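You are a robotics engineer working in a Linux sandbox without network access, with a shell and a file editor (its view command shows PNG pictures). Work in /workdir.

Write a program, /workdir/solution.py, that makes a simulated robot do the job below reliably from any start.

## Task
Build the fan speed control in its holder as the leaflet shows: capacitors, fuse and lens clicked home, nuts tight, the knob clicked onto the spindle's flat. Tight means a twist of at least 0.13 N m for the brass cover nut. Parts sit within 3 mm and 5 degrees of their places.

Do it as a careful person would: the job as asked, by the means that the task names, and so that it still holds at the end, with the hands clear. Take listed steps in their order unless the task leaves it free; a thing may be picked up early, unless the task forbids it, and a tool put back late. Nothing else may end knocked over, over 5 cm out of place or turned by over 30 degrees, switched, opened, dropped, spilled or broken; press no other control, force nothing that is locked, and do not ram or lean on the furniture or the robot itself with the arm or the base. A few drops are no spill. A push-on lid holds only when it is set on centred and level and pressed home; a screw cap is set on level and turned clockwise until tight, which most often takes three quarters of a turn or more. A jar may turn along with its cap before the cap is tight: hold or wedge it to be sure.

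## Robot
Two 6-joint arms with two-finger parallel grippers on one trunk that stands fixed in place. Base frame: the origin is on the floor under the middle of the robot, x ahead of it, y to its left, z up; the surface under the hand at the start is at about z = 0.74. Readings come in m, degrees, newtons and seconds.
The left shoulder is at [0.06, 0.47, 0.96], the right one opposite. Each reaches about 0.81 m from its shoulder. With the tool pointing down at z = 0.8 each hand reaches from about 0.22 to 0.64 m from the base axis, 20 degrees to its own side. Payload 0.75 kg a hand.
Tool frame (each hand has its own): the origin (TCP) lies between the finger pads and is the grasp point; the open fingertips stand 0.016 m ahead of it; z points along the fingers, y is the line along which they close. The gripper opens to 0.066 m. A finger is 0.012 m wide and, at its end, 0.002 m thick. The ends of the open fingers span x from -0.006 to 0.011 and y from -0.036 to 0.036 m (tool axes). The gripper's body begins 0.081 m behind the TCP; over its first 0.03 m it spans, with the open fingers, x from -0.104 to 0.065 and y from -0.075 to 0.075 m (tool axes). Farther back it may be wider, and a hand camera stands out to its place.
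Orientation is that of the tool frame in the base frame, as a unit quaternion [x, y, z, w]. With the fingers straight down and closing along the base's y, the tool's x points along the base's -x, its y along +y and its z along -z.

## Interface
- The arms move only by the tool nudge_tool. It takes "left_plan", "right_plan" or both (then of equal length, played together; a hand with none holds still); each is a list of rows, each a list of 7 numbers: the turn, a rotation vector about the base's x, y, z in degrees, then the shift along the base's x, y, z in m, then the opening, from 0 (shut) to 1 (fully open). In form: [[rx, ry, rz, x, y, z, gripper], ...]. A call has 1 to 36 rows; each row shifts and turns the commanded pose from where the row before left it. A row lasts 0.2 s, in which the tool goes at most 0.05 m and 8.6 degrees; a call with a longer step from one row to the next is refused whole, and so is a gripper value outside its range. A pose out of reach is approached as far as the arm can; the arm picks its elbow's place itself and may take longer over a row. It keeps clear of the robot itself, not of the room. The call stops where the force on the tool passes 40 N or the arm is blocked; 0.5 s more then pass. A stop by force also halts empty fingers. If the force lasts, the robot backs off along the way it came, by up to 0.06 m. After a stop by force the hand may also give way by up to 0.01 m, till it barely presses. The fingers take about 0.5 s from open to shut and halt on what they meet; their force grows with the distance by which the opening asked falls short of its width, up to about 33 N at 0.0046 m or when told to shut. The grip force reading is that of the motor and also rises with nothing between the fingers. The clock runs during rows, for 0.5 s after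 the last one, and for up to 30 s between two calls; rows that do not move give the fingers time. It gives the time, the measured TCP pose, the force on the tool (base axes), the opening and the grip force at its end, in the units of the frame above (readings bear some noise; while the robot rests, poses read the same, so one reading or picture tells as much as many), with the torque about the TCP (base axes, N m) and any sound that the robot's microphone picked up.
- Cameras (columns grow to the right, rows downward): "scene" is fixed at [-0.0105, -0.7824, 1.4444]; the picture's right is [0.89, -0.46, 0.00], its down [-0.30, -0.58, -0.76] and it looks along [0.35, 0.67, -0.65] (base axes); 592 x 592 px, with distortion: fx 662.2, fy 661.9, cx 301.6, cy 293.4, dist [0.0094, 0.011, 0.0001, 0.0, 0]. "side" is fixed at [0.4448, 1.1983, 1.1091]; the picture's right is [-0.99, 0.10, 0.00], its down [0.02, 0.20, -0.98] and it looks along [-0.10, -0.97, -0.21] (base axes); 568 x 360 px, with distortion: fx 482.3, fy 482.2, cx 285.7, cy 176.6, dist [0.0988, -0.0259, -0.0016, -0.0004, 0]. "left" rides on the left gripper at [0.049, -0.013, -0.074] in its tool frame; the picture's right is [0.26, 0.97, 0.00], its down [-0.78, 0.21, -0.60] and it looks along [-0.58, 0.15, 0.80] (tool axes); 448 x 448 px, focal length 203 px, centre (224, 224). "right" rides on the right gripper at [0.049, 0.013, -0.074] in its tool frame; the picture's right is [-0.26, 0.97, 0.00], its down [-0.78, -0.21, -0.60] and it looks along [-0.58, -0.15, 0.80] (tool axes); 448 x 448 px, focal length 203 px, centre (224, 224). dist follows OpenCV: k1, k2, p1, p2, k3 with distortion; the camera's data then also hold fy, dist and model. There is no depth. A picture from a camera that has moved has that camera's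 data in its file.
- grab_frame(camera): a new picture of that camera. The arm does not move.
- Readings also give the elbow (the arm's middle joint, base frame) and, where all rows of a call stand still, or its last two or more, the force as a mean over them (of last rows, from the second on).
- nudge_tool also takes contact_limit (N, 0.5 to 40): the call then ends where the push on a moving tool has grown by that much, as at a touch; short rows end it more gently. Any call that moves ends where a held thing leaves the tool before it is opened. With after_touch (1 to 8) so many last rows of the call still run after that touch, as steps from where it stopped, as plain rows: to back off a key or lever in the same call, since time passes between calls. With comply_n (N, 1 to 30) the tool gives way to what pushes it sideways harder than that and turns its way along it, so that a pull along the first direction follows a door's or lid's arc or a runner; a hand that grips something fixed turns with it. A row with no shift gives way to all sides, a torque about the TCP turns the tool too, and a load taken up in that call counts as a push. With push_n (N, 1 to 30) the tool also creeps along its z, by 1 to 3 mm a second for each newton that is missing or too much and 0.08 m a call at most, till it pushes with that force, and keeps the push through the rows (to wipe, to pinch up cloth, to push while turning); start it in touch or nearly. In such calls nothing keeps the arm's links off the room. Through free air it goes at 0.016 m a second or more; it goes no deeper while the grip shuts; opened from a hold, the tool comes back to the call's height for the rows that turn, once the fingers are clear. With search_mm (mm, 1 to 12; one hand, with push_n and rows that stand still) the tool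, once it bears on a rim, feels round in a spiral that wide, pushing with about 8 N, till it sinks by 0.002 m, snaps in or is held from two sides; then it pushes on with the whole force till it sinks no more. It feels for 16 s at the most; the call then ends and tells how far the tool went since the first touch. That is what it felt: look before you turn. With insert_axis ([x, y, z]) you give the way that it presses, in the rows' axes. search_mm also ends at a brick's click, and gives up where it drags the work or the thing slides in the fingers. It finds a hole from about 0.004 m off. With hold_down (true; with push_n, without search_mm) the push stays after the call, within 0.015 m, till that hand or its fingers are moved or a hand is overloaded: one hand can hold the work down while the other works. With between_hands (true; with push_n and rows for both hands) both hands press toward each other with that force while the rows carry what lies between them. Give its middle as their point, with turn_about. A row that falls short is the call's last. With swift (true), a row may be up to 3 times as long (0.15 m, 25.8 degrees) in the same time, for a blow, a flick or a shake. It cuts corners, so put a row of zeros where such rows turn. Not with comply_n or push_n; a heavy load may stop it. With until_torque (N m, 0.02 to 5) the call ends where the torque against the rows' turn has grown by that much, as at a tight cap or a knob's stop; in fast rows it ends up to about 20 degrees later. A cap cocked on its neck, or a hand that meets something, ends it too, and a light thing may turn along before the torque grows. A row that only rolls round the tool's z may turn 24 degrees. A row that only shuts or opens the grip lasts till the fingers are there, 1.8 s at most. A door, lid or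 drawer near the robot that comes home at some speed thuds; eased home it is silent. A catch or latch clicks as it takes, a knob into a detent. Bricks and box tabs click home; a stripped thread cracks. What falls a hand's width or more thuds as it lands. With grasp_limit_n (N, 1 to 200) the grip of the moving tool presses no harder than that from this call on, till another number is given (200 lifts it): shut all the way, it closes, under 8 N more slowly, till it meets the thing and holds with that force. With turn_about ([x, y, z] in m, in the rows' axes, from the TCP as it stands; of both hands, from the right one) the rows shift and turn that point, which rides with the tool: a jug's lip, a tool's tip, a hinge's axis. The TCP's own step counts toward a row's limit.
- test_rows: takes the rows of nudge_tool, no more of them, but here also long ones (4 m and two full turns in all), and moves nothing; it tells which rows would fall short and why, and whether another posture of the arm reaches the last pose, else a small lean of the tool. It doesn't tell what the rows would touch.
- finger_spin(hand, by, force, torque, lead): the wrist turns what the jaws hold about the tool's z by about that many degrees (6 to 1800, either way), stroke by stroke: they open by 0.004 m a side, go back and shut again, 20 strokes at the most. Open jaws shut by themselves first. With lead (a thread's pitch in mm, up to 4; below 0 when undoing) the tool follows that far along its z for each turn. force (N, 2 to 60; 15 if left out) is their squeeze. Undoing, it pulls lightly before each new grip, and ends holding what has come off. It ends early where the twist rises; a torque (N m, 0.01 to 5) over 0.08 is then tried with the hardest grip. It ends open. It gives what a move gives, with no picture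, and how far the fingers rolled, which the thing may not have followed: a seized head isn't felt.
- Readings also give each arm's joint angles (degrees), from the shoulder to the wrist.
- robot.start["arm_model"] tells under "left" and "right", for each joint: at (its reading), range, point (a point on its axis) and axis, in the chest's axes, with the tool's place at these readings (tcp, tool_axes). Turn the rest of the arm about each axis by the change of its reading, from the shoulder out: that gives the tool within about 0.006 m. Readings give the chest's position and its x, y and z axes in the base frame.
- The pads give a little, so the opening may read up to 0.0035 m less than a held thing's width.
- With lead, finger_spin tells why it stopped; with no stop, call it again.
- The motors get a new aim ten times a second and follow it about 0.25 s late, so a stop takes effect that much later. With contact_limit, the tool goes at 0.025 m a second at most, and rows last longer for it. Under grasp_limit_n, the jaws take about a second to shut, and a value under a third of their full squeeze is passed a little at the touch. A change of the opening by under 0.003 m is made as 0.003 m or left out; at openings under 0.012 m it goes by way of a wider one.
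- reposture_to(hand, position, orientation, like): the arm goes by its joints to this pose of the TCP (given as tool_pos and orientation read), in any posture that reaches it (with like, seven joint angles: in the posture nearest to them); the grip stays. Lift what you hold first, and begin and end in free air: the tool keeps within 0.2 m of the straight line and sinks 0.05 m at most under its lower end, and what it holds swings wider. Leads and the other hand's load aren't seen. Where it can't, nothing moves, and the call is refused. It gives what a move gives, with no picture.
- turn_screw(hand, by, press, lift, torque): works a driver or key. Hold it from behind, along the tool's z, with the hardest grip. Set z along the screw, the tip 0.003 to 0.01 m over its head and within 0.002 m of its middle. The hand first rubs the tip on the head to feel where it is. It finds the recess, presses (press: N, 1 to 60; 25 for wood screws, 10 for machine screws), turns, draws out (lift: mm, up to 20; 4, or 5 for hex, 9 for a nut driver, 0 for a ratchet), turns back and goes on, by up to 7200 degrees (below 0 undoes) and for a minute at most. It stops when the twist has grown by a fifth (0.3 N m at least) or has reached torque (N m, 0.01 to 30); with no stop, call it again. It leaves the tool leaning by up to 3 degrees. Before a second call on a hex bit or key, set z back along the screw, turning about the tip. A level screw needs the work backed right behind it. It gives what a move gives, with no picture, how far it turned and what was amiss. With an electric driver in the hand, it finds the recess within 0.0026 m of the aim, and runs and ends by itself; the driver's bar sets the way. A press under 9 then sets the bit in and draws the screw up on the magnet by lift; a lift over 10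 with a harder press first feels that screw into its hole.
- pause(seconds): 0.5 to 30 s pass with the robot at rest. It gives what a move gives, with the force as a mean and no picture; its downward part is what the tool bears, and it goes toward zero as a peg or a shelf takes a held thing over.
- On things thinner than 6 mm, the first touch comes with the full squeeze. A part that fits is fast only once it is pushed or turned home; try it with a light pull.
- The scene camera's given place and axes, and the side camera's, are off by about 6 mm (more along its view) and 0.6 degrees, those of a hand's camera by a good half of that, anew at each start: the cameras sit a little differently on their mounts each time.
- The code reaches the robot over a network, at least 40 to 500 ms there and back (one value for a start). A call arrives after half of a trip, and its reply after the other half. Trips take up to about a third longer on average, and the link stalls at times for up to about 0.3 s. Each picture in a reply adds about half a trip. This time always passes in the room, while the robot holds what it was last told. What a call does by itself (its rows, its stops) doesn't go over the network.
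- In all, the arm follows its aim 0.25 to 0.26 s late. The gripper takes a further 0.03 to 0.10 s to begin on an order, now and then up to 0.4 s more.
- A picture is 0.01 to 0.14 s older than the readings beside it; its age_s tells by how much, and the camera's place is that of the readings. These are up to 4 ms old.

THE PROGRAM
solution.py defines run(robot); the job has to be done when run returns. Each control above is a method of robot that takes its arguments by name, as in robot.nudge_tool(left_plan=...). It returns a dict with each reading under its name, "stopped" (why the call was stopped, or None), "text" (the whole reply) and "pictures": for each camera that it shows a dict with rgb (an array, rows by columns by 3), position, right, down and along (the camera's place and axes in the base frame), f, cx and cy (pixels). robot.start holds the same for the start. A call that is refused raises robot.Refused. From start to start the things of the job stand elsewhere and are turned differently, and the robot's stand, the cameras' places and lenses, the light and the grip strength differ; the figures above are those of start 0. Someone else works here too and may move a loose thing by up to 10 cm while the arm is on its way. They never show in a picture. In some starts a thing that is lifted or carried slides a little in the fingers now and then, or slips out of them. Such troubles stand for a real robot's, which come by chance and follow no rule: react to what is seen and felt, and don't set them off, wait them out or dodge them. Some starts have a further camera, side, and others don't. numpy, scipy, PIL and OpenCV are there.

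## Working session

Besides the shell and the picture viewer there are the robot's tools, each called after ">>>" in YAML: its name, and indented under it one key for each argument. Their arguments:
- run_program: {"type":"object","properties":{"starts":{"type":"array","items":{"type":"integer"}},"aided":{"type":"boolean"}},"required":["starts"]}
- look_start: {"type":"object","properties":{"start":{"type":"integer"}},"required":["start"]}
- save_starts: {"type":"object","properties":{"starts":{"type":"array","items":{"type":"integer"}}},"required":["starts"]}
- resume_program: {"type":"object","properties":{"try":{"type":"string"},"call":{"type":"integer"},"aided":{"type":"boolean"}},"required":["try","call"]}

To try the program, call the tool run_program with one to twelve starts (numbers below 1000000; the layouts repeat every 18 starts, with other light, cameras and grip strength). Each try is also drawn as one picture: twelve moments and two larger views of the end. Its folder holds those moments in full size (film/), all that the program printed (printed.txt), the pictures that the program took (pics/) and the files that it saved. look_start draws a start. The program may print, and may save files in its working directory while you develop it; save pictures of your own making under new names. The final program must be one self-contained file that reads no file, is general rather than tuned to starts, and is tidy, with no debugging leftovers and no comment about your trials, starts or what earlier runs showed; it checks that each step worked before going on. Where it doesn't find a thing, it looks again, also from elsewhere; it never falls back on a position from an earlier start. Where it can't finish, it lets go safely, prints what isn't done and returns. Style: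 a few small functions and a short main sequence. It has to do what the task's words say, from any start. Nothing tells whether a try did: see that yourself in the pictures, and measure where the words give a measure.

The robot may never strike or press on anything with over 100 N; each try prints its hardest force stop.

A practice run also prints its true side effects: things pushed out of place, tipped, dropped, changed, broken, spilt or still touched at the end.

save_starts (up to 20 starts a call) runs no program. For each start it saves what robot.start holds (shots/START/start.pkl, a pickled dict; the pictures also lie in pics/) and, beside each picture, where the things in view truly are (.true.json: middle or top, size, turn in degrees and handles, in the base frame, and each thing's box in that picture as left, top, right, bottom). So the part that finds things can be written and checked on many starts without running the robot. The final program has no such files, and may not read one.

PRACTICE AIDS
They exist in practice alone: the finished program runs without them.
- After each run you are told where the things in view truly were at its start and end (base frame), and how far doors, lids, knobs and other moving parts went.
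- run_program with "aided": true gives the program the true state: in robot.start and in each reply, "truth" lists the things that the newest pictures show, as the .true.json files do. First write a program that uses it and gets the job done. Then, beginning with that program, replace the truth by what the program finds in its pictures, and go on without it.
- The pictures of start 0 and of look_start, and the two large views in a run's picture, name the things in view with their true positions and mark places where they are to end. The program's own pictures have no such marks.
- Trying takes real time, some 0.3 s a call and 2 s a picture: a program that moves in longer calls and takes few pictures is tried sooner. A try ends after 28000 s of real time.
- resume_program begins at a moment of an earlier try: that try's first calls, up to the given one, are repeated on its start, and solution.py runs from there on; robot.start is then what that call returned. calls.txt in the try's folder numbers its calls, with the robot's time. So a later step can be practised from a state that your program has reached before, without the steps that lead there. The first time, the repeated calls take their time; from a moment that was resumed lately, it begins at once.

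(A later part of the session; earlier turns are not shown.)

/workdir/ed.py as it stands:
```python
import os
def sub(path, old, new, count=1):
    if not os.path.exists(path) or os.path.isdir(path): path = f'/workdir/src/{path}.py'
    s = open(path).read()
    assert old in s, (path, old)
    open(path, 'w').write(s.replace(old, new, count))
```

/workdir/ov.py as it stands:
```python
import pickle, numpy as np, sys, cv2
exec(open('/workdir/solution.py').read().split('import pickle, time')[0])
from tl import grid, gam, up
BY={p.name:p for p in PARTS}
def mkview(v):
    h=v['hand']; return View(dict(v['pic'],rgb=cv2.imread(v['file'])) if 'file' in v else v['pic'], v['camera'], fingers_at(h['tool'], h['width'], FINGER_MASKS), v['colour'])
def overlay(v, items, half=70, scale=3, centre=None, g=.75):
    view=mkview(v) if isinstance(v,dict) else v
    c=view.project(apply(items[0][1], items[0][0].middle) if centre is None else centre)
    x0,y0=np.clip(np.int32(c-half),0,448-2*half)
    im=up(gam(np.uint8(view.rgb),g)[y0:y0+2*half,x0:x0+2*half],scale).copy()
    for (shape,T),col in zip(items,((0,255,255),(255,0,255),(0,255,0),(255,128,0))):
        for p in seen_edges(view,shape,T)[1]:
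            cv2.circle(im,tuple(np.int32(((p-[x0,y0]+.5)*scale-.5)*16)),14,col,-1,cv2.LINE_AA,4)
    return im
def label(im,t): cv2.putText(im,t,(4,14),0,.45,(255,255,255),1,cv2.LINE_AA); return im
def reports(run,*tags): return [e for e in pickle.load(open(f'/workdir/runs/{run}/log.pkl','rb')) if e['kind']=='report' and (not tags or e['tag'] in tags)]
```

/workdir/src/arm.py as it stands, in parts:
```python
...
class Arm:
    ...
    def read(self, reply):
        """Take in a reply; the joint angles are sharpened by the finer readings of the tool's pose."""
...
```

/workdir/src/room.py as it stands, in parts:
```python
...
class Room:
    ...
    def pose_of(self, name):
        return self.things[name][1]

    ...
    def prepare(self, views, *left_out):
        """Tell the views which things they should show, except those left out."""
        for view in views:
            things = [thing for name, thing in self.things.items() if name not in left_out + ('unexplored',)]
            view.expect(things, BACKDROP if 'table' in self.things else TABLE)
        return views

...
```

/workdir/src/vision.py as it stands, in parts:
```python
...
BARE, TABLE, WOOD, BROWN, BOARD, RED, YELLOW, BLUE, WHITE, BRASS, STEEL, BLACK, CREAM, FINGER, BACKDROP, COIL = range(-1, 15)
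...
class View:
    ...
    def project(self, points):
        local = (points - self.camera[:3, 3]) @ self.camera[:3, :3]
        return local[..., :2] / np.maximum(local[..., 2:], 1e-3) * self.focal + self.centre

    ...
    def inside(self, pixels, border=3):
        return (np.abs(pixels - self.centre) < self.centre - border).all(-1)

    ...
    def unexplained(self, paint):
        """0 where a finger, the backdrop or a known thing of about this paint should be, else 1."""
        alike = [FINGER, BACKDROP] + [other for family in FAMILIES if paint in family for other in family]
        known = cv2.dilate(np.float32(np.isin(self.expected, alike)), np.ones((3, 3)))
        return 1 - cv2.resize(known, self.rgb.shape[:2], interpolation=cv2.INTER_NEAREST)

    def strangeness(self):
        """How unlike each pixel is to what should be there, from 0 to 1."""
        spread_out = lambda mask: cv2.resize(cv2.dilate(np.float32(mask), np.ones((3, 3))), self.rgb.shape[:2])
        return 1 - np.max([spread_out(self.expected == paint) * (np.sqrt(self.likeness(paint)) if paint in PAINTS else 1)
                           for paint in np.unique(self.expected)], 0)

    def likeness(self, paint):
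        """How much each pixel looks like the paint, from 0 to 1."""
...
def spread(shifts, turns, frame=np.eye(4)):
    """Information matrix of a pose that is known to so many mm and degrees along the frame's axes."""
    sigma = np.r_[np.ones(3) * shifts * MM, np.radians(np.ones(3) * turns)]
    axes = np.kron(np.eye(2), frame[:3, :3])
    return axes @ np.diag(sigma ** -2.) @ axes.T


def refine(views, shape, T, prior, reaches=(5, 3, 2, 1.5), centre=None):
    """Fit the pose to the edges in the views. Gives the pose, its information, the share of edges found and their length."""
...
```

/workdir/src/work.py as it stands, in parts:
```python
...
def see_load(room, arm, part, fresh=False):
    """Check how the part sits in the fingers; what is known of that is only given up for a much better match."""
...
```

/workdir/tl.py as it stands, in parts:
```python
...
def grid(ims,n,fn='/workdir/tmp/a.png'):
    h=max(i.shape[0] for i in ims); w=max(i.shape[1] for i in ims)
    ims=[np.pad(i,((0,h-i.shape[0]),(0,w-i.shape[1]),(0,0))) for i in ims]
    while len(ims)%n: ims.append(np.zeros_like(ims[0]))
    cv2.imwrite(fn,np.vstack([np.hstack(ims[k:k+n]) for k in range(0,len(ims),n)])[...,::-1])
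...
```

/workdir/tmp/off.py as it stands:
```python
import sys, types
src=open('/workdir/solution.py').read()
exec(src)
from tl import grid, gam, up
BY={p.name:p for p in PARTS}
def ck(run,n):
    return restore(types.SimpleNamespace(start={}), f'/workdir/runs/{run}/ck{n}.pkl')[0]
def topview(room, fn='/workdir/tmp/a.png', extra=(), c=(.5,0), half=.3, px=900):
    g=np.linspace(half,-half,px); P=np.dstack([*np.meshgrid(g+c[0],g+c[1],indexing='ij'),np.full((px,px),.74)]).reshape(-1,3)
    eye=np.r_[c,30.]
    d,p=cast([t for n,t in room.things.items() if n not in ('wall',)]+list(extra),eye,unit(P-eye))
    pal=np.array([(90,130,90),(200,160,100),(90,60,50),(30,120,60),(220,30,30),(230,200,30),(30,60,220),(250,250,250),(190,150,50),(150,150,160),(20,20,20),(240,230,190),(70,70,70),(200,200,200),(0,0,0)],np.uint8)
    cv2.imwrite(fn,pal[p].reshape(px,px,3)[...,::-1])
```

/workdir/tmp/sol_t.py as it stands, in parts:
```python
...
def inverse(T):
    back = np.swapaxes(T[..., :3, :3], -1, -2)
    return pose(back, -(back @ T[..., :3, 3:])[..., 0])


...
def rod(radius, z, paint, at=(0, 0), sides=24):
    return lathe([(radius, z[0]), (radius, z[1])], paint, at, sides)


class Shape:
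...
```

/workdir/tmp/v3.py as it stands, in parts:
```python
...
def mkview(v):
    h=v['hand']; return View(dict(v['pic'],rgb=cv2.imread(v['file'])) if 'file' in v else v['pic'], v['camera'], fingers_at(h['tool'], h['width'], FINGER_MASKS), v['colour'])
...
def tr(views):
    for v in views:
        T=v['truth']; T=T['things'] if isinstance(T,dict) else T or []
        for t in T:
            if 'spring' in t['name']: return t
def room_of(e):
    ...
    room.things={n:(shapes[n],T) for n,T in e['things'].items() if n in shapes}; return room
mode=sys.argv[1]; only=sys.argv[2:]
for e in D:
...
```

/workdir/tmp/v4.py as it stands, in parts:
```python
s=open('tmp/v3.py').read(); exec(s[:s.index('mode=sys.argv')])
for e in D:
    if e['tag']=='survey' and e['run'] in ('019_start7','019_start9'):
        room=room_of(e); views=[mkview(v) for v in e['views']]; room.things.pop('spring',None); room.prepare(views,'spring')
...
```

View /workdir/tmp/a.png

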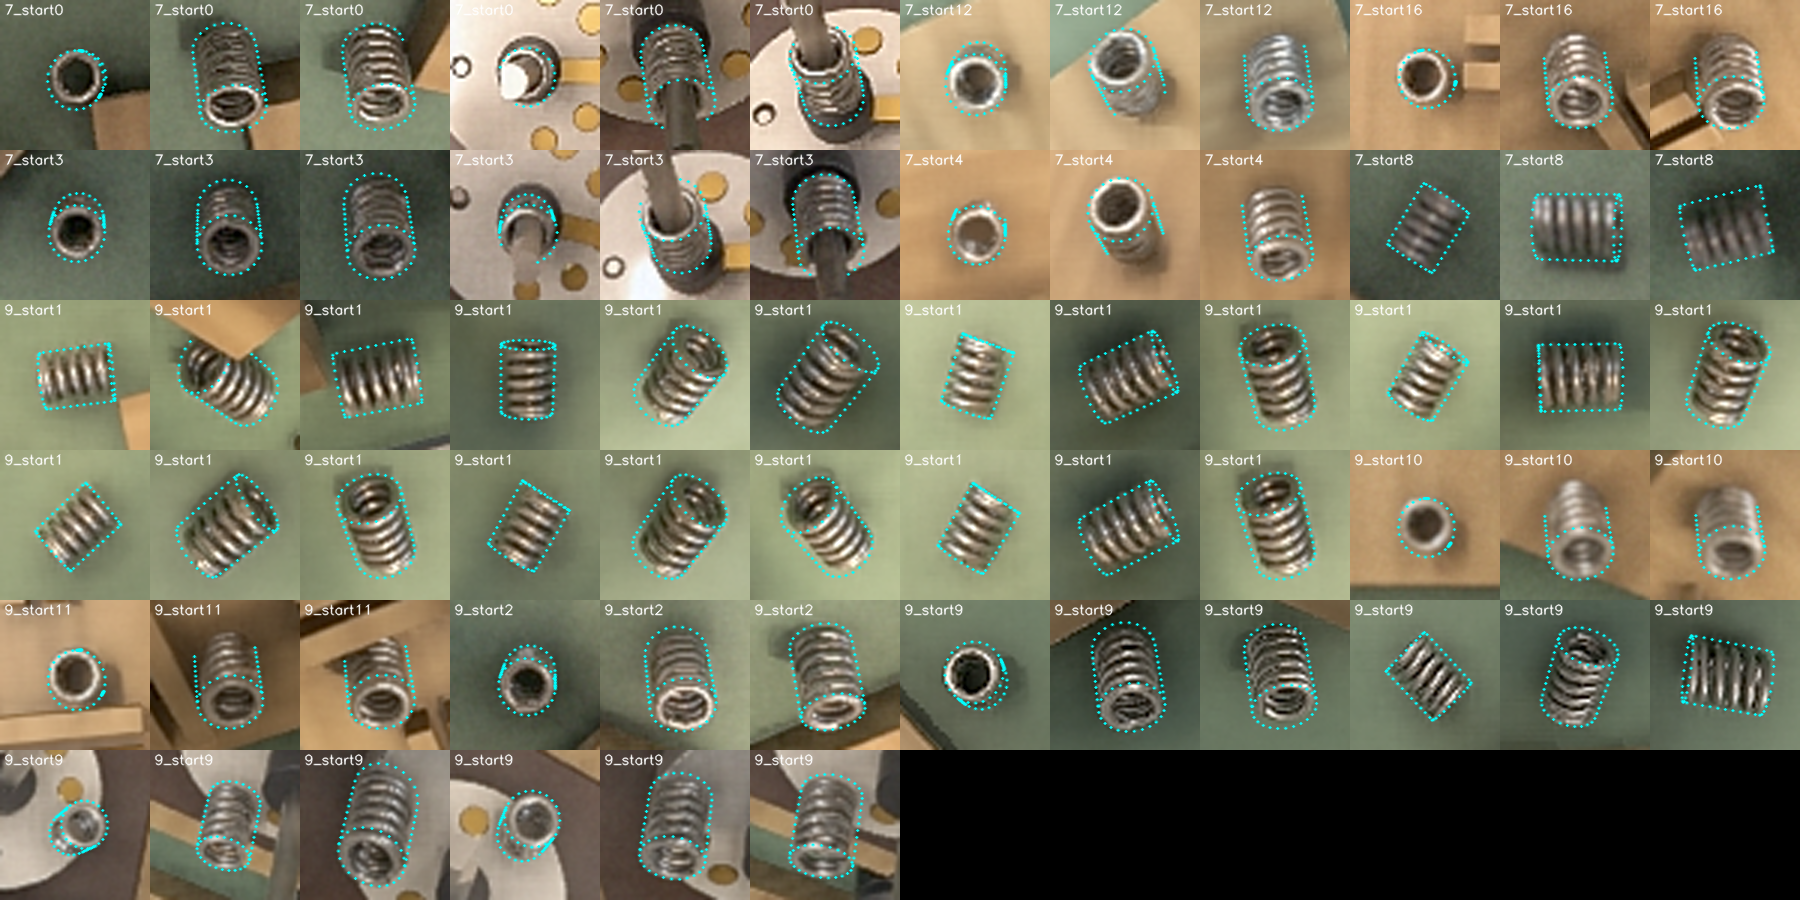

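```bash
cd /workdir; cat > tmp/v5.py <<'E'
s=open('tmp/v3.py').read(); exec(s[:s.index('mode=sys.argv')])
for e in D:
    if e['tag']=='survey' and e['run'] in ('019_start7',):
        room=room_of(e); views=[mkview(v) for v in e['views']]; room.things.pop('spring',None); room.prepare(views,'spring')
        c=np.array([.403,.116,.746]); print(room.pose_of('base')[:3,3], room.things['table'][0].corners[:,:2].round(3).tolist())
        for v in views:
            px=v.project(c)
            if v.inside(px,15):
                x0,y0=np.clip(np.int32(px-35),0,448-70)
                a=gam(np.uint8(v.rgb),.75)[y0:y0+70,x0:x0+70]; b=np.uint8(np.dstack([v.likeness(COIL),v.strangeness(),v.unexplained(COIL)])*255)[y0:y0+70,x0:x0+70]
                ims.append(up(np.vstack([a,b]),3))
grid(ims,8)
E
./py tmp/v5.py
```

```text
[0.5718 0.0254 0.7595] [[0.474, 0.642], [0.474, 0.642], [0.594, 0.639], [0.594, 0.639], [0.792, 0.531], [0.792, 0.531], [0.786, -0.48], [0.786, -0.48], [0.546, -0.609], [0.546, -0.609], [0.501, -0.609], [0.501, -0.609], [0.399, -0.537], [0.399, -0.537], [0.405, 0.594], [0.405, 0.594]]
```

View /workdir/tmp/a.png

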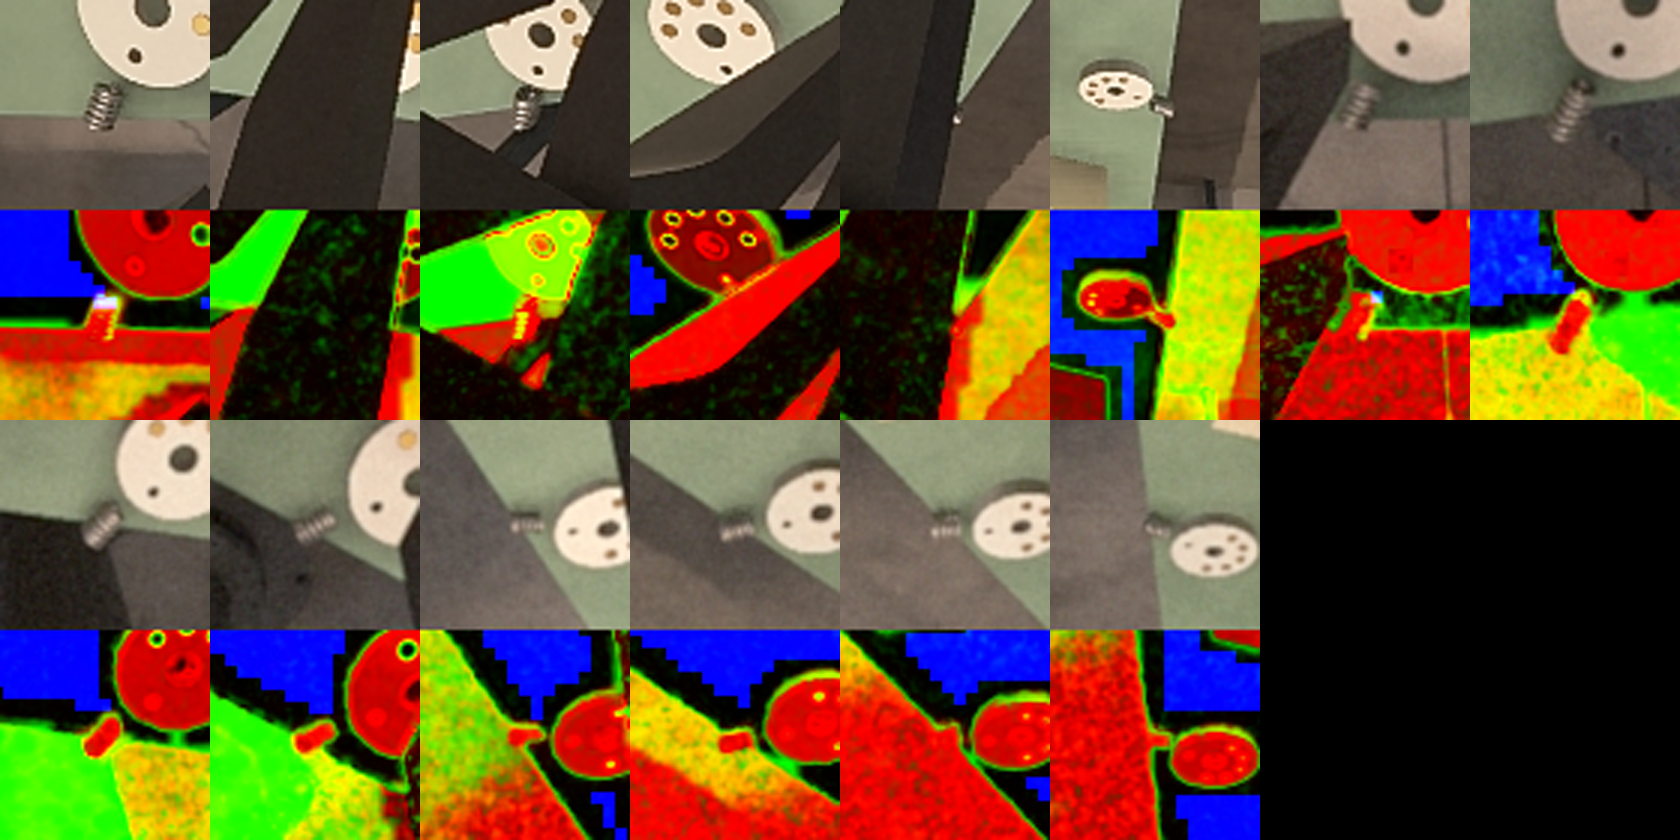

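```bash
cd /workdir; cat > tmp/p7.py <<'E'
from ed import sub
sub('vision', '''        known = cv2.dilate(np.float32(np.isin(self.expected, alike)), np.ones((3, 3)))
        return 1 - cv2.resize(known, self.rgb.shape[:2], interpolation=cv2.INTER_NEAREST)
''', '''        known = np.float32(np.isin(self.expected, alike))
        if paint == COIL:
            return np.float32(cv2.resize(known, self.rgb.shape[:2]) < .3)
        return 1 - cv2.resize(cv2.dilate(known, np.ones((3, 3))), self.rgb.shape[:2], interpolation=cv2.INTER_NEAREST)
''')
E
./py tmp/p7.py; ./mk dev.py; (./py tmp/v3.py survey 0 1 3 4 7 8 9 > tmp/o1.txt 2>&1 & ./py tmp/v3.py survey 2 5 6 10 11 12 13 14 15 16 17 > tmp/o2.txt 2>&1; wait); cat tmp/o1.txt tmp/o2.txt | cut -c1-200; ./py tmp/v4.py
```

```text
2117 solution.py
017_start0 ([0.466, -0.449, 0.748], 0) [(0.52, [0.471, -0.451]), (0.18, [0.521, 0.159]), (0.02, [0.328, 0.097]), (0.01, [0.322, 0.106])] -> [ 5. -2. -1.] 1.0
017_start1 ([0.624, -0.107, 0.746], 90) [(0.47, [0.623, -0.106]), (0.06, [0.545, 0.11]), (0.04, [0.673, 0.251]), (-0.13, [0.499, 0.126])] -> [-0.  1. -0.] 0.0
017_start3 ([0.325, -0.123, 0.748], 0) [(0.45, [0.32, -0.123]), (0.0, [0.287, -0.066]), (-0.0, [0.283, -0.067]), (-0.08, [0.261, -0.042])] -> [-5.  1. -0.] 1.0
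017_start4 ([0.454, -0.239, 0.76], 0) [(0.54, [0.457, -0.24]), (0.06, [0.457, 0.104]), (-0.15, [0.407, 0.122]), (-0.19, [0.526, 0.118])] -> [ 3. -2. -1.] 1.0
017_start8 ([0.324, -0.394, 0.746], 90) [(0.48, [0.321, -0.398]), (0.02, [0.475, 0.001]), (-0.02, [0.339, -0.14]), (-0.09, [0.405, 0.018])] -> [-4. -4.  0.] 0.0
019_start1 ([0.624, -0.107, 0.746], 90) [(0.45, [0.623, -0.106]), (0.27, [0.665, 0.245]), (-0.14, [0.622, -0.061]), (-0.14, [0.503, 0.125])] -> [-0.  1. -1.] 0.0
019_start7 ([0.396, 0.122, 0.746], 90) [(0.24, [0.668, 0.237]), (0.22, [0.402, 0.118]), (-0.03, [0.514, -0.066]), (-0.08, [0.512, 0.12])] -> [ 7. -4.  0.] 0.0
019_start9 ([0.632, -0.245, 0.748], 0) [(0.56, [0.639, -0.249]), (0.12, [0.556, 0.149]), (0.07, [0.556, 0.149]), (-0.07, [0.472, 0.204])] -> [ 8. -4. -1.] 1.0
017_start12 ([0.505, -0.274, 0.76], 0) [(0.67, [0.515, -0.275]), (0.01, [0.48, 0.164]), (-0.08, [0.511, 0.029]), (-0.12, [0.514, -0.165])] -> [10. -1. -1.] 1.0
017_start13 ([0.65, -0.426, 0.748], 0) [(0.53, [0.655, -0.419]), (0.02, [0.572, 0.057]), (-0.03, [0.505, -0.109]), (-0.12, [0.503, 0.08])] -> [ 4.  6. -0.] 1.0
017_start16 ([0.501, -0.336, 0.76], 0) [(0.46, [0.506, -0.339]), (0.1, [0.543, -0.286]), (0.02, [0.46, -0.116]), (-0.05, [0.459, 0.072])] -> [ 4. -3. -2.] 1.0
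019_start10 ([0.488, -0.468, 0.76], 0) [(0.52, [0.492, -0.473]), (0.03, [0.532, -0.001]), (-0.03, [0.412, -0.097]), (-0.05, [0.404, -0.086])] -> [ 4. -4. -0.] 1.0
019_start11 ([0.535, -0.355, 0.76], 0) [(0.52, [0.534, -0.357]), (0.02, [0.496, 0.053]), (-0.03, [0.431, 0.1]), (-0.05, [0.419, 0.105])] -> [-1. -1. -0.] 1.0
019_start13 ([0.65, -0.426, 0.748], 0) [(0.54, [0.655, -0.419]), (0.0, [0.424, -0.001]), (-0.02, [0.456, -0.009]), (-0.06, [0.503, 0.08])] -> [ 5.  7. -1.] 1.0
019_start14 ([0.374, -0.154, 0.748], 0) [(0.51, [0.383, -0.166]), (-0.02, [0.579, -0.191]), (-0.06, [0.394, -0.125]), (-0.06, [0.469, -0.144])] -> [  9. -11.  -0.] 1.0
019_start15 ([0.536, -0.33, 0.748], 0) [(0.52, [0.541, -0.33]), (0.26, [0.559, 0.169]), (0.14, [0.451, 0.056]), (-0.01, [0.408, -0.115])] -> [ 5. -0. -0.] 1.0
019_start17 ([0.453, -0.461, 0.748], 0) [(0.51, [0.448, -0.475]), (0.22, [0.701, 0.141]), (-0.03, [0.425, -0.096]), (-0.12, [0.51, 0.01])] -> [ -5. -15.  -0.] 1.0
019_start2 ([0.503, -0.377, 0.748], 0) [(0.35, [0.5, -0.37]), (0.09, [0.449, -0.041]), (-0.06, [0.447, 0.13]), (-0.21, [0.57, -0.053])] -> [-3.  7.  0.] 1.0
019_start5 ([0.543, -0.466, 0.748], 0) [(0.42, [0.541, -0.484]), (0.03, [0.487, -0.012]), (-0.07, [0.368, 0.033]), (-0.09, [0.414, -0.178])] -> [ -2. -18.  -1.] 1.0
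019_start6 ([0.572, -0.459, 0.748], 0) [(0.56, [0.579, -0.446]), (0.05, [0.475, 0.012]), (-0.02, [0.526, 0.16]), (-0.13, [0.405, -0.155])] -> [ 6. 14.  0.] 1.0
```

```bash
cd /workdir; ./py - <<'E'
from ed import sub
sub('find', "match < .2 and off_place", "match < .13 and off_place")
E
./mk dev.py; cat > tmp/v6.py <<'E'
s=open('tmp/v3.py').read(); exec(s[:s.index('mode=sys.argv')])
out=[]
def report(*w,**k): out.append((w,k))
prev=None
for e in D:
    if e['tag']!='load': prev=e['tag']; continue
    room=room_of(e); v=mkview(e['views'][0]); tool=e['views'][0]['hand']['tool']
    arm=types.SimpleNamespace(look=lambda:v,tool=tool,load=(p.shape,inverse(tool)@e['held']))
    try: see_load(room,arm,p,prev!='load'); r=''
    except Setback as s: r=str(s)
    w,k=out[-1]; prev='load'; t=tr(e['views'])
    print(e['run'],int(e['t']),'true tilt',t and t['tilt'],'old',e['words'][2],e['words'][3].round(2),'new',w[2],w[3].round(2),w[4].round(1),r)
    ims.append(label(overlay(v,[(p.shape,k['T']),(p.shape,e['held'])],half=30,scale=3),e['run'][2:]+' %d'%e['t']))
grid(ims,10)
E
./py tmp/v6.py | cut -c1-200 | sed 's/  */ /g'
```

```text
2117 solution.py
017_start0 1385 true tilt 1 old 1 [0.33 0.48 0.61] new 1 [0.35 0.5 0.63] [ 0.5 -0.2 0.2 0. 0. 0. ] 
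017_start0 1390 true tilt 1 old 0 [0.62 0.55 0.66] new 0 [0.63 0.66 0.72] [ 0. -0. 0. 0. 0. 0.] 
017_start0 1402 true tilt 0 old 0 [0.52 0.59 0.66] new 0 [0.52 0.47 0.7 ] [0. 0. 0. 0. 0. 0.] 
017_start12 1691 true tilt 0 old 1 [0.44 0.65 0.72] new 1 [0.48 0.65 0.72] [ 0.8 -0.1 0.4 0. 0. 0. ] 
017_start12 1708 true tilt 1 old 0 [0.54 0.6 0.68] new 0 [0.54 0.59 0.66] [-0. -0. -0. -0. 0. -0.] 
017_start12 1719 true tilt 1 old 0 [0.6 0.63 0.63] new 0 [0.62 0.65 0.69] [-0. 0. -0. 0. 0. 0.] 
017_start16 1137 true tilt 0 old 1 [0.41 0.57 0.67] new 1 [0.42 0.6 0.67] [-0.6 -0.2 -0.3 0. 0. 0. ] 
017_start16 1148 true tilt 1 old 0 [0.58 0.56 0.7 ] new 0 [0.58 0.58 0.73] [ 0. -0. 0. 0. 0. 0.] 
017_start16 1158 true tilt 1 old 0 [0.61 0.53 0.69] new 0 [0.61 0.56 0.72] [ 0. -0. 0. 0. 0. 0.] 
017_start3 1433 true tilt 1 old 1 [0.32 0.45 0.49] new 1 [0.32 0.52 0.55] [-0.9 -0.1 -0.4 -0.1 0. -0. ] 
017_start3 1445 true tilt 1 old 0 [0.56 0.58 0.64] new 0 [0.57 0.61 0.67] [-0. -0. -0. -0. 0. -0.] 
017_start3 1456 true tilt 1 old 0 [0.55 0.62 0.63] new 1 [0.56 0.66 0.68] [ 0.2 -0.2 0.1 -0.1 0. -0. ] 
017_start4 1213 true tilt 0 old 1 [0.32 0.48 0.54] new 1 [0.32 0.42 0.53] [ 0.6 -0.1 0.3 -0. 0. -0. ] 
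017_start4 1217 true tilt 0 old 0 [0.58 0.61 0.65] new 0 [0.58 0.61 0.65] [ 0. -0. 0. 0. -0. 0.] 
017_start4 1228 true tilt 1 old 0 [0.55 0.59 0.68] new 0 [0.56 0.59 0.63] [ 0. -0. 0. 0. -0. 0.] 
017_start8 1329 true tilt 88 old 1 [0.24 0.43 0.54] new 1 [0.25 0.48 0.57] [-1.5 -0. -0.8 -0. 0. 0. ] 
017_start8 1336 true tilt 178 old 0 [0.34 0.42 0.49] new 0 [0.38 0.44 0.55] [-0. 0. -0. -0. 0. 0.] 
017_start8 1347 true tilt 178 old 0 [0.36 0.39 0.52] new 0 [0.36 0.41 0.58] [ 0. -0. 0. -0. -0. 0.] 
019_start1 1533 true tilt 91 old 2 [0.37 0.46 0.69] new 2 [0.4 0.47 0.72] [-1.8 0.2 -1.9 0.1 11.8 0.1] the spring has turned in the fingers
019_start1 1825 true tilt 90 old 1 [0.5 0.51 0.62] new 0 [0.59 0.51 0.66] [-0. 0. -0. -0. 0. 0.] 
019_start1 1835 true tilt 180 old 0 [0.5 0.5 0.56] new 0 [0.53 0.51 0.59] [-0. 0. -0. 0. 0. -0.] 
019_start1 1845 true tilt 179 old 0 [0.54 0.53 0.55] new 0 [0.57 0.57 0.62] [-0. 0. 0. 0. 0. -0.] 
019_start10 1002 true tilt 0 old 1 [0.54 0.59 0.7 ] new 1 [0.55 0.62 0.7 ] [-0.2 -0.1 -0.1 -0. 0. 0. ] 
019_start10 1020 true tilt 0 old 1 [0.25 0.52 0.57] new 1 [0.25 0.52 0.57] [ 0.8 -0.1 0.4 -0.1 -0. -0. ] 
019_start10 1031 true tilt 1 old 0 [0.47 0.48 0.62] new 0 [0.47 0.48 0.59] [ 0. -0. 0. -0. -0. -0.] 
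019_start11 1295 true tilt 0 old 1 [0.33 0.45 0.59] new 1 [0.34 0.46 0.59] [-0.5 -0. -0.3 -0.1 0. -0. ] 
019_start11 1307 true tilt 1 old 1 [0.43 0.55 0.68] new 1 [0.43 0.61 0.69] [ 0.1 -0.5 0.1 -0.3 0. -0.1] 
019_start11 1318 true tilt 0 old 0 [0.53 0.61 0.69] new 0 [0.53 0.61 0.67] [-0. -0. -0. -0. 0. -0.] 
019_start14 1493 true tilt 1 old 1 [0.34 0.42 0.48] new 1 [0.35 0.44 0.53] [ 0.6 -0.1 0.3 -0.1 -0. -0. ] 
019_start14 1498 true tilt 1 old 0 [0.55 0.58 0.63] new 0 [0.55 0.55 0.67] [ 0. -0. 0. -0. -0. -0.] 
019_start14 1506 true tilt 1 old 1 [0.46 0.59 0.67] new 1 [0.46 0.64 0.67] [ 0.8 -0.2 0.4 -0.1 -0. -0. ] 
019_start17 1556 true tilt 1 old 1 [0.26 0.47 0.56] new 1 [0.27 0.49 0.61] [-1.1 -0.1 -0.6 -0.1 0. -0. ] 
019_start17 1564 true tilt 1 old 0 [0.56 0.51 0.63] new 0 [0.56 0.5 0.63] [ 0. -0. 0. -0. -0. -0.] 
019_start17 1575 true tilt 0 old 1 [0.41 0.53 0.68] new 1 [0.4 0.51 0.67] [-0.7 0.1 -0.4 0. -0. 0. ] 
019_start2 1536 true tilt 0 old 1 [0.39 0.5 0.54] new 1 [0.45 0.53 0.59] [ 0.8 -0.2 0.4 -0. 0. 0. ] 
019_start2 1554 true tilt 1 old 1 [0.58 0.7 0.72] new 1 [0.59 0.72 0.73] [-0.2 -0.2 -0.1 0. 0. 0. ] 
019_start2 1566 true tilt 0 old 0 [0.62 0.57 0.65] new 0 [0.64 0.62 0.71] [ 0. -0. 0. 0. 0. 0.] 
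019_start5 1268 true tilt 0 old 1 [0.27 0.44 0.53] new 1 [0.28 0.45 0.54] [-0.3 -0.1 -0.2 -0.1 0. -0. ] 
019_start5 1286 true tilt 1 old 0 [0.45 0.54 0.6 ] new 0 [0.45 0.54 0.6 ] [ 0. 0. 0. -0. -0. -0.] 
019_start5 1298 true tilt 1 old 1 [0.29 0.42 0.59] new 1 [0.3 0.42 0.59] [ 1.2 0.1 0.6 0. -0. 0. ] 
019_start6 1276 true tilt 0 old 1 [0.45 0.54 0.66] new 1 [0.47 0.61 0.67] [-0.5 -0.2 -0.3 -0.1 -0. -0. ] 
019_start6 1290 true tilt 1 old 1 [0.57 0.69 0.72] new 1 [0.57 0.69 0.72] [-0.5 -0. -0.3 0.1 0. 0. ] 
019_start6 1298 true tilt 1 old 1 [0.55 0.65 0.72] new 1 [0.55 0.66 0.73] [ 0.8 0.1 0.4 0. -0. -0. ] 
019_start9 1166 true tilt 0 old 2 [0.44 0.5 0.72] new 1 [0.48 0.51 0.67] [-0.3 0.1 -0.2 -0. -0. 0. ] 
019_start9 1233 true tilt 90 old 1 [0.54 0.55 0.66] new 1 [0.62 0.68 0.69] [ 0.5 -0.2 0.3 -0. -0. -0. ] 
019_start9 1252 true tilt 90 old 0 [0.5 0.57 0.66] new 0 [0.53 0.54 0.66] [-0. 0. -0. 0. -0. 0.] 
019_start9 1264 true tilt 90 old 0 [0.54 0.48 0.64] new 0 [0.55 0.56 0.68] [ 0. 0. 0. 0. -0. 0.] 
```

View /workdir/tmp/a.png

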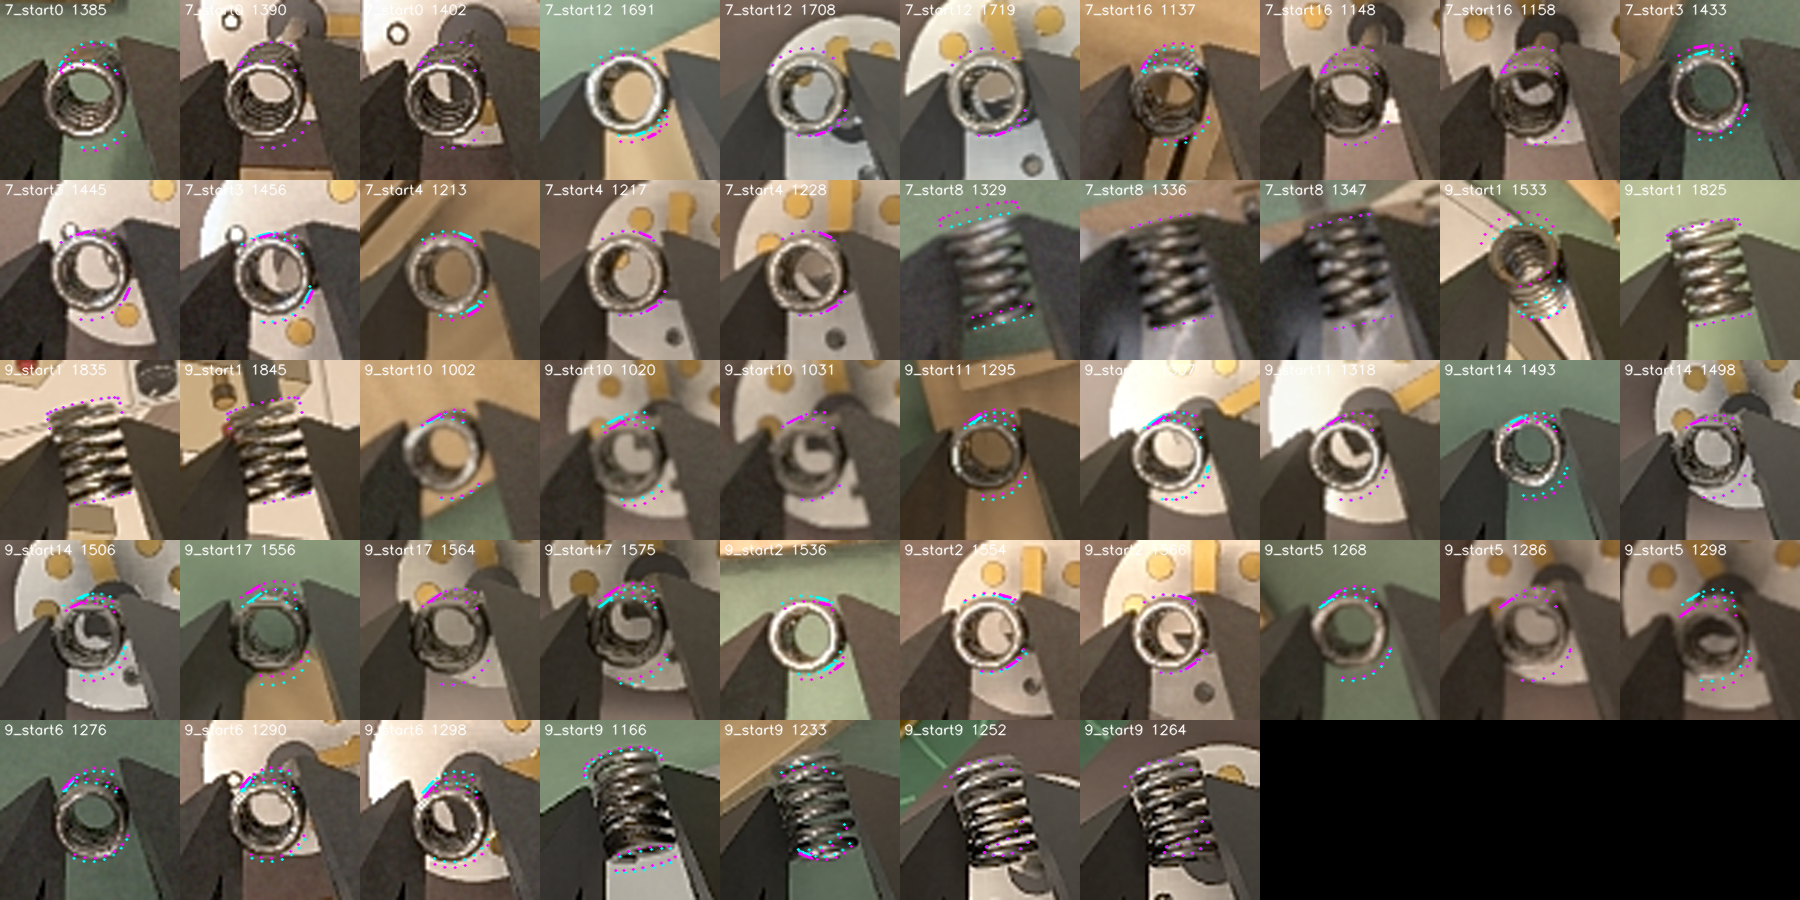

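```bash
cd /workdir; cat > tmp/v7.py <<'E'
s=open('tmp/v3.py').read(); exec(s[:s.index('mode=sys.argv')])
S=[]
for e in D:
    if e['tag']=='load' and e['run'] not in('019_start9','019_start1') or e['tag']=='inspect' and e['words'][4]>.4:
        room=room_of(e); vs=room.prepare([mkview(v) for v in e['views']],'spring'); S.append((e['tag'],vs,e['T']))
S=S[::2]
for r in (5.4,5.6,5.8,6.0,6.2):
    out=[]
    for h in (14.4,15,15.6):
        sh=Shape([rod(r,(7.8-h/2,7.8+h/2),COIL)])
        f=[(t,refine(vs,sh,T,spread(1,.5) if t=='inspect' else spread(.3,.5),(3,2,1.5)).share) for t,vs,T in S]
        out.append('%.3f/%.3f'%(np.mean([x for t,x in f if t=='inspect']),np.mean([x for t,x in f if t=='load'])))
    print(r,out,flush=True)
E
./py tmp/v7.py
```

```text
5.4 ['0.723/0.669', '0.723/0.673', '0.714/0.673']
5.6 ['0.741/0.673', '0.743/0.680', '0.724/0.674']
5.8 ['0.714/0.664', '0.703/0.663', '0.692/0.656']
6.0 ['0.645/0.618', '0.642/0.620', '0.637/0.607']
6.2 ['0.569/0.568', '0.568/0.570', '0.570/0.565']
```

```bash
cd /workdir; ./py - <<'E'
from ed import sub
sub('parts', "[rod(6.2, (0, 15.6), COIL)]", "[rod(5.65, (0, 15.3), COIL)]")
E
./mk dev.py; ./py tmp/v6.py | cut -c1-200 | sed 's/  */ /g' | awk '{print $1,$2,$5,$12,$13,$14,$15,$16,$17,$18,$19,$20}' | tail -32
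```

```text
2117 solution.py
017_start8 1329 88 1 [0.25 0.63 0.67] [-1.7 -0. -0.9 -0. 0.
017_start8 1336 178 0 [0.54 0.56 0.57] [-0. -0. -0. 0. 0.
017_start8 1347 178 1 [0.4 0.54 0.59] [ 1.1 -0. 0.6 -0.
019_start1 1533 91 1 [0.41 0.65 0.75] [-1.2 0.1 -0.6 0. 0.
019_start1 1825 90 1 [0.64 0.75 0.78] [ 0.3 -0.1 0.2 -0.
019_start1 1835 180 1 [0.52 0.65 0.65] [-0.4 -0.2 -0.2 0. -0.
019_start1 1845 179 0 [0.59 0.61 0.64] [-0. -0. -0. 0. 0.
019_start10 1002 0 new 1 [0.56 0.75 0.74] [ 0.3 -0.2 0.2
019_start10 1020 0 1 [0.41 0.51 0.65] [ 0.6 -0.1 0.3 -0.
019_start10 1031 1 0 [0.5 0.55 0.67] [-0. -0. -0. -0. 0.
019_start11 1295 0 1 [0.64 0.69 0.7 ] [ 0. -0.2 0.
019_start11 1307 1 1 [0.56 0.76 0.81] [ 0.4 -0.2 0.2 -0.1
019_start11 1318 0 0 [0.68 0.78 0.79] [ 0. -0. 0. -0.
019_start14 1493 1 1 [0.32 0.69 0.71] [ 1.3 -0.3 0.7 -0.1
019_start14 1498 1 1 [0.54 0.77 0.78] [ 0.8 0. 0.4 -0.
019_start14 1506 1 1 [0.51 0.79 0.79] [1. 0.1 0.5 0. 0.
019_start17 1556 1 1 [0.56 0.74 0.75] [-0.3 -0. -0.2 -0. -0.
019_start17 1564 1 1 [0.43 0.72 0.74] [ 0.7 -0. 0.4 -0.1
019_start17 1575 0 1 [0.46 0.63 0.64] [ 0.7 0. 0.4 -0.
019_start2 1536 0 1 [0.49 0.72 0.75] [0.6 0.1 0.3 0.1 0.
019_start2 1554 1 0 [0.78 0.77 0.79] [ 0. -0. 0. -0.
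019_start2 1566 0 0 [0.69 0.74 0.75] [ 0. -0. -0. -0.
019_start5 1268 0 1 [0.63 0.67 0.68] [ 0.2 0.1 0.1 0.
019_start5 1286 1 new 1 [0.45 0.63 0.6 ] [ 0.6 0.1
019_start5 1298 1 1 [0.38 0.63 0.63] [ 0.7 0. 0.4 -0.1
019_start6 1276 0 1 [0.64 0.67 0.74] [-0.3 -0. -0.2 -0. -0.
019_start6 1290 1 0 [0.74 0.74 0.76] [0. 0. 0. 0. 0.
019_start6 1298 1 0 [0.7 0.75 0.76] [ 0. -0. 0. -0.
019_start9 1166 0 1 [0.61 0.63 0.73] [ 0.1 -0. 0. -0.
019_start9 1233 90 0 [0.57 0.56 0.69] [ 0. -0. 0. -0.
019_start9 1252 90 0 [0.55 0.57 0.7 ] [ 0. -0. 0.
019_start9 1264 90 1 [0.53 0.66 0.66] [ 0.8 -0.1 0.4 -0.
```

>>> resume_program:
  try: "019_start2"
  call: 1028
  aided: true

```text
start 2: the program ran to its end; ended at 3804 s after 409 calls; force stops 0; side effects: none; picture: runs/027_start2/film.png
truly, at the start (base frame, m): white contact disc middle [0.401, -0.059, 0.744], turned -154.0 degrees; wiper spindle middle [0.398, -0.123, 0.769], turned 37.0 degrees; pressure spring middle [0.503, -0.377, 0.748], turned 73.0 degrees; cream cover middle [0.516, 0.289, 0.763], turned -93.0 degrees; red film capacitor middle [0.374, 0.15, 0.745], turned -137.0 degrees; yellow film capacitor middle [0.436, -0.388, 0.746], turned 21.0 degrees; blue film capacitor middle [0.356, -0.34, 0.747], turned 91.0 degrees; porcelain fuse carrier middle [0.5, -0.14, 0.758], turned -153.0 degrees; brass cover nut middle [0.425, 0.01, 0.749], turned 41.0 degrees; brass cover nut middle [0.58, -0.123, 0.749], turned -22.0 degrees; red lamp lens middle [0.404, -0.236, 0.747], turned -100.0 degrees; black pointer knob middle [0.571, -0.377, 0.749], turned 36.0 degrees; speed control base middle [0.515, 0.03, 0.779], turned -90.0 degrees; speed control parts board middle [0.49, -0.235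, 0.751], turned -90.0 degrees; speed control leaflet middle [0.671, 0.03, 0.887], turned -90.0 degrees
truly, at the end (base frame, m): wiper spindle middle [0.522, -0.008, 0.791], turned -92.0 degrees; cream cover middle [0.514, 0.031, 0.783], turned -90.0 degrees; brass cover nut middle [0.559, 0.038, 0.81], turned 56.0 degrees; brass cover nut middle [0.471, 0.039, 0.81], turned 60.0 degrees; red lamp lens middle [0.531, 0.082, 0.805], turned -32.0 degrees; black pointer knob middle [0.515, -0.008, 0.818], turned -91.0 degrees; speed control parts board middle [0.489, -0.235, 0.751], turned -90.0 degrees
truly, parts that move: light switch rocker turns from -7 (shut) to 7 (open) degrees: 7 at the start, 7 to 7 on the way, 7 at the end
```

```bash
cd /workdir; cat > w <<'E'
#!/bin/bash
awk -v a=${2:-0} -v b=${3:-99999} '$1+0>=a && $1+0<=b' /workdir/runs/$1/printed.txt | grep -v -E "stroke|assembly" | cut -c1-${4:-170} | sed 's/  */ /g'
E
chmod +x w; ./w 027_start2 0 99999 230 | grep -v -E "^ ?[0-9]+ nut " | head -150
```

```text
resumed /workdir/runs/019_start2/ck1028.pkl
 2824 CK 1028 known
 2824 CK 1028 done blue capacitor
 2824 CK 1028 done yellow capacitor
 2824 CK 1028 done red capacitor
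 2824 CK 1028 done fuse
 2824 CK 1028 done contact disc
 2824 CK 1028 done spindle
 2824 CK 1028 done spring
 2824 CK 1028 done cover
 2824 CK 1028 on near nut
 2824 CK 1028 down near nut
 2824 sweep left 50 h-20 t10 low h-65 t10 low 50.31
 2865 twist 27.4 [0.04 0.09 0.06 0.07] 0.06 [ 3.42 -0.42 -0.58] [ 3.64 0.88 -0.48] [-9.4 8.6 0.4]
 2884 twist 27.4 [0.08 0.07 0.11 0.06] 0.02 [ 3.08 -0.89 -0.79] [ 2.86 -0.77 -0.69] [-9.6 8.5 1.9]
 2906 twist 14.4 [0.17 0.19 0.23 0.19] 0.12 [ 3.35 1.25 -0.66] [ 3.31 -0.08 -0.7 ] [-6.2 5.8 -1.6]
 2927 twist 14.8 [0.22 0.25 0.16 0.21] 0.14 [ 3.28 1.51 -1. ] [ 3.25 -0.07 -1.07] [-8.5 8.4 4.2]
 2943 twist 14.8 [0.22 0.31 0.31 0.3 ] 0.21 [ 3.2 0.32 -1.01] [ 3.33 -0.15 -1.09] [-12.8 9.9 3.4]
The near nut takes a twist of 0.17 N m.
 2949 CK 1095 done near nut
 2967 inspect far nut 3 0.61 0.56
 2967 off far nut 1.2 4.77 0.69
 2967 CK 1101 on far nut
 2967 sweep left 100 h5 t35 low h-90 t35 low 35.41
 2998 turned 16.3 95.0 [ 3.37 -0.02 8.37]
 3013 turned 16.3 190.0 [ 5.28 0.93 11.94]
 3028 turned 16.3 285.0 [ 5.56 1.03 10.9 ]
 3043 turned 16.6 380.0 [4.95 1.47 9.73]
 3058 turned 16.6 475.0 [ 6.77 1.55 11.48]
 3084 turned 16.6 570.0 [ 6.37 1.53 11.62]
 3099 turned 16.3 665.0 [ 5.47 1.35 10.04]
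 3114 turned 16.3 760.0 [ 7.55 1.25 11.19]
 3129 turned 16.3 855.0 [5.2 1.72 9.67]
 3144 turned 16.6 950.0 [5.37 1.3 9.07]
 3159 turned 16.6 1045.0 [ 4.82 0.6 10.37]
 3174 turned 16.6 1140.0 [ 6.07 1.17 10.58]
 3189 turned 16.6 1235.0 [7.11 0.93 9.5 ]
 3204 turned 16.3 1330.0 [ 5.79 1.03 11.19]
 3219 turned 16.3 1425.0 [ 4.88 1.13 10.13]
 3234 turned 16.3 1520.0 [ 5.4 1.51 10.06]
 3249 turned 16.3 1615.0 [6.31 1.48 9.07]
 3264 turned 16.6 1710.0 [ 5.18 1.3 10.57]
 3279 turned 16.6 1805.0 [3.22 1.87 9.7 ]
 3294 turned 16.6 1900.0 [ 8.5 1.36 10.24]
 3309 turned 16.6 1995.0 [ 7.1 1.45 12.03]
 3324 turned 16.3 2090.0 [5.5 1.07 9.71]
 3339 turned 16.3 2185.0 [5.48 0.82 9.57]
 3354 turned 16.3 2280.0 [8.68 1.88 8.31]
 3364 CK 1234 down far nut
 3364 sweep left 50 h-15 t35 low h-60 t35 low 54.42
 3389 twist 28.1 [0.05 0.05 0.09 0.03] 0.05 [ 4.26 -0.33 -0.92] [ 5.07 -0.72 -1.1 ] [-8.9 6.5 1.8]
 3416 twist 28.1 [0.09 0.05 0.02 0.08] 0.01 [ 3.44 0.69 -0.59] [ 3.18 0.43 -0.52] [-9. 6.4 4. ]
 3441 twist 14.1 [0.1 0.15 0.09 0.12] 0.06 [ 3.1 0.47 -0.1 ] [ 4. 1.28 -0.71] [-5.5 2.2 0.9]
 3462 twist 14.1 [0.17 0.16 0.12 0.16] 0.09 [ 4.15 0.48 -1.02] [ 4.68 1.37 -1.51] [-7.9 4.6 2. ]
 3484 twist 14.1 [0.18 0.15 0.13 0.16] 0.1 [ 3.94 0.79 -0.7 ] [ 5.1 1.43 -1.57] [-6.2 3.3 -0.9]
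 3509 twist 14.1 [0.24 0.13 0.24 0.17] 0.14 [ 3.73 1.7 -0.82] [ 4.66 1.04 -1.25] [-4.6 2. -0.5]
 3534 twist 14.4 [0.26 0.19 0.15 0.15] 0.13 [ 3.35 0.93 -0.34] [ 4.76 1.04 -1.51] [-6.4 3. 2.1]
 3558 twist 13.7 [0.3 0.17 0.22 0.18] 0.16 [ 4.57 -0.37 -2.02] [ 6.96 1.14 -3.07] [-7.1 3.7 1.4]
 3586 twist 14.4 [0.29 0.32 0.25 0.26] 0.22 [ 3.19 0.55 -0.74] [ 4.72 1.35 -1.17] [-7.2 4. 1.6]
The far nut takes a twist of 0.18 N m.
 3592 CK 1354 done far nut
 3612 inspect lens 3 0.78 0.67
 3612 carry lens right 15.8 h-8 t45 low h61 t45 low True
 3624 approach lens 0.79 [ 0.56 0.15 0.06 0. 0. -0.05]
 3634 gripped 15.2 15.8
 3637 load lens 1 [0.44 0.72 0.73] [ 0.43 -0.22 0.24 -0.03 0. 0.01]
 3648 load lens 0 [0.76 0.77 0.8 ] [ 0. -0. 0. -0. 0. 0.]
 3659 load lens 0 [0.69 0.72 0.74] [ 0. -0. 0. -0. 0. 0.]
 3665 peck [0. 0.] [-0.88 -0.17 1.63 -0.91 -0.55 -0.58] [-5.8 -8.6 4. ]
 3667 lowered 7.5 1.65 [-3.8 -5.6 3.9]
 3669 lowered 10.0 1.57 [-4.3 -5.4 6.2]
 3671 lowered 11.0 1.56 [-7.8 -8.6 5.9]
 3673 press 8 1.37 [-5.1 -5.9 12. ]
 3675 SOUND ['heard: snap']
 3675 press 15 0.08 [ 5.6 6.3 16.4]
 3682 CK 1387 done lens
 3698 inspect knob 3 0.64 0.58
 3698 carry knob right 31.4 h140 t23 top h11 t23 top True
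 3704 approach knob 0.69 [-0.36 -0.05 -0.4 0. -0.01 -0.17]
 3725 gripped 30.3 31.4
 3727 load knob 1 [0.47 0.72 0.79] [ 0.34 -0.42 0.19 -0.44 0. 0.33]
 3744 load knob 1 [0.44 0.55 0.59] [-0.13 0.49 -0.07 0.07 0. 0.49]
 3755 load knob 0 [0.57 0.59 0.65] [-0. -0. -0. -0. 0. 0.]
 3761 peck [0. 0.] [-2.71 -1.35 6.97 -0.88 -0.25 -0.33] [-7.7 -9.6 3.9]
 3763 lowered 7.5 7.07 [-1.2 -1.1 6.4]
 3763 pointing 12 16.27 0 ([0.513, -0.007, 0.82], -94.0, 4) ([0.521, -0.007, 0.791], -89.0, 2) [-1.2 -1.1 6.4]
 3766 pointing 12 1.64 14.64 ([0.512, -0.008, 0.82], -80.0, 4) ([0.521, -0.007, 0.791], -89.0, 3) [ 8.1 10. -2.2]
 3768 pointing 12 0.34 16.12 ([0.512, -0.008, 0.82], -79.0, 4) ([0.521, -0.007, 0.791], -90.0, 3) [ 8.4 12.4 -2.4]
 3768 pointing -12 -23.68 16.12 ([0.512, -0.008, 0.82], -79.0, 4) ([0.521, -0.008, 0.791], -90.0, 2) [ 8.4 12.4 -2.4]
 3772 pointing -12 -1.82 -5.19 ([0.512, -0.009, 0.82], -100.0, 4) ([0.521, -0.008, 0.791], -91.0, 2) [ -7.7 -11. 0.6]
 3774 pointing -12 0.42 -6.83 ([0.512, -0.008, 0.82], -102.0, 4) ([0.521, -0.008, 0.791], -93.0, 2) [-5.8 -7.8 2.1]
 3774 pointing 0 12.33 -6.83 ([0.512, -0.008, 0.82], -102.0, 4) ([0.521, -0.008, 0.791], -93.0, 2) [-5.8 -7.8 2.1]
 3778 pointing 0 0.04 4.27 ([0.512, -0.007, 0.82], -91.0, 4) ([0.521, -0.008, 0.791], -93.0, 3) [ 8.3 11.2 -2.2]
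 3781 lowered 10.0 6.9 [0.1 1.8 7.3]
 3783 lowered 12.5 6.51 [-8.4 -9.6 9.6]
 3785 press 8 6.0 [-3.7 -3.6 12.7]
 3787 SOUND ['heard: snap']
 3787 press 15 5.21 [-5. -5.3 18.7]
 3789 pointing 0 -0.73 0 ([0.515, -0.007, 0.818], -91.0, 1) ([0.523, -0.007, 0.791], -92.0, 1) [3.1 5.5 7.1]
 3794 CK 1435 done knob
The fan speed control is built.
real 1015.337512254715 cpu 33.475412872
 
```

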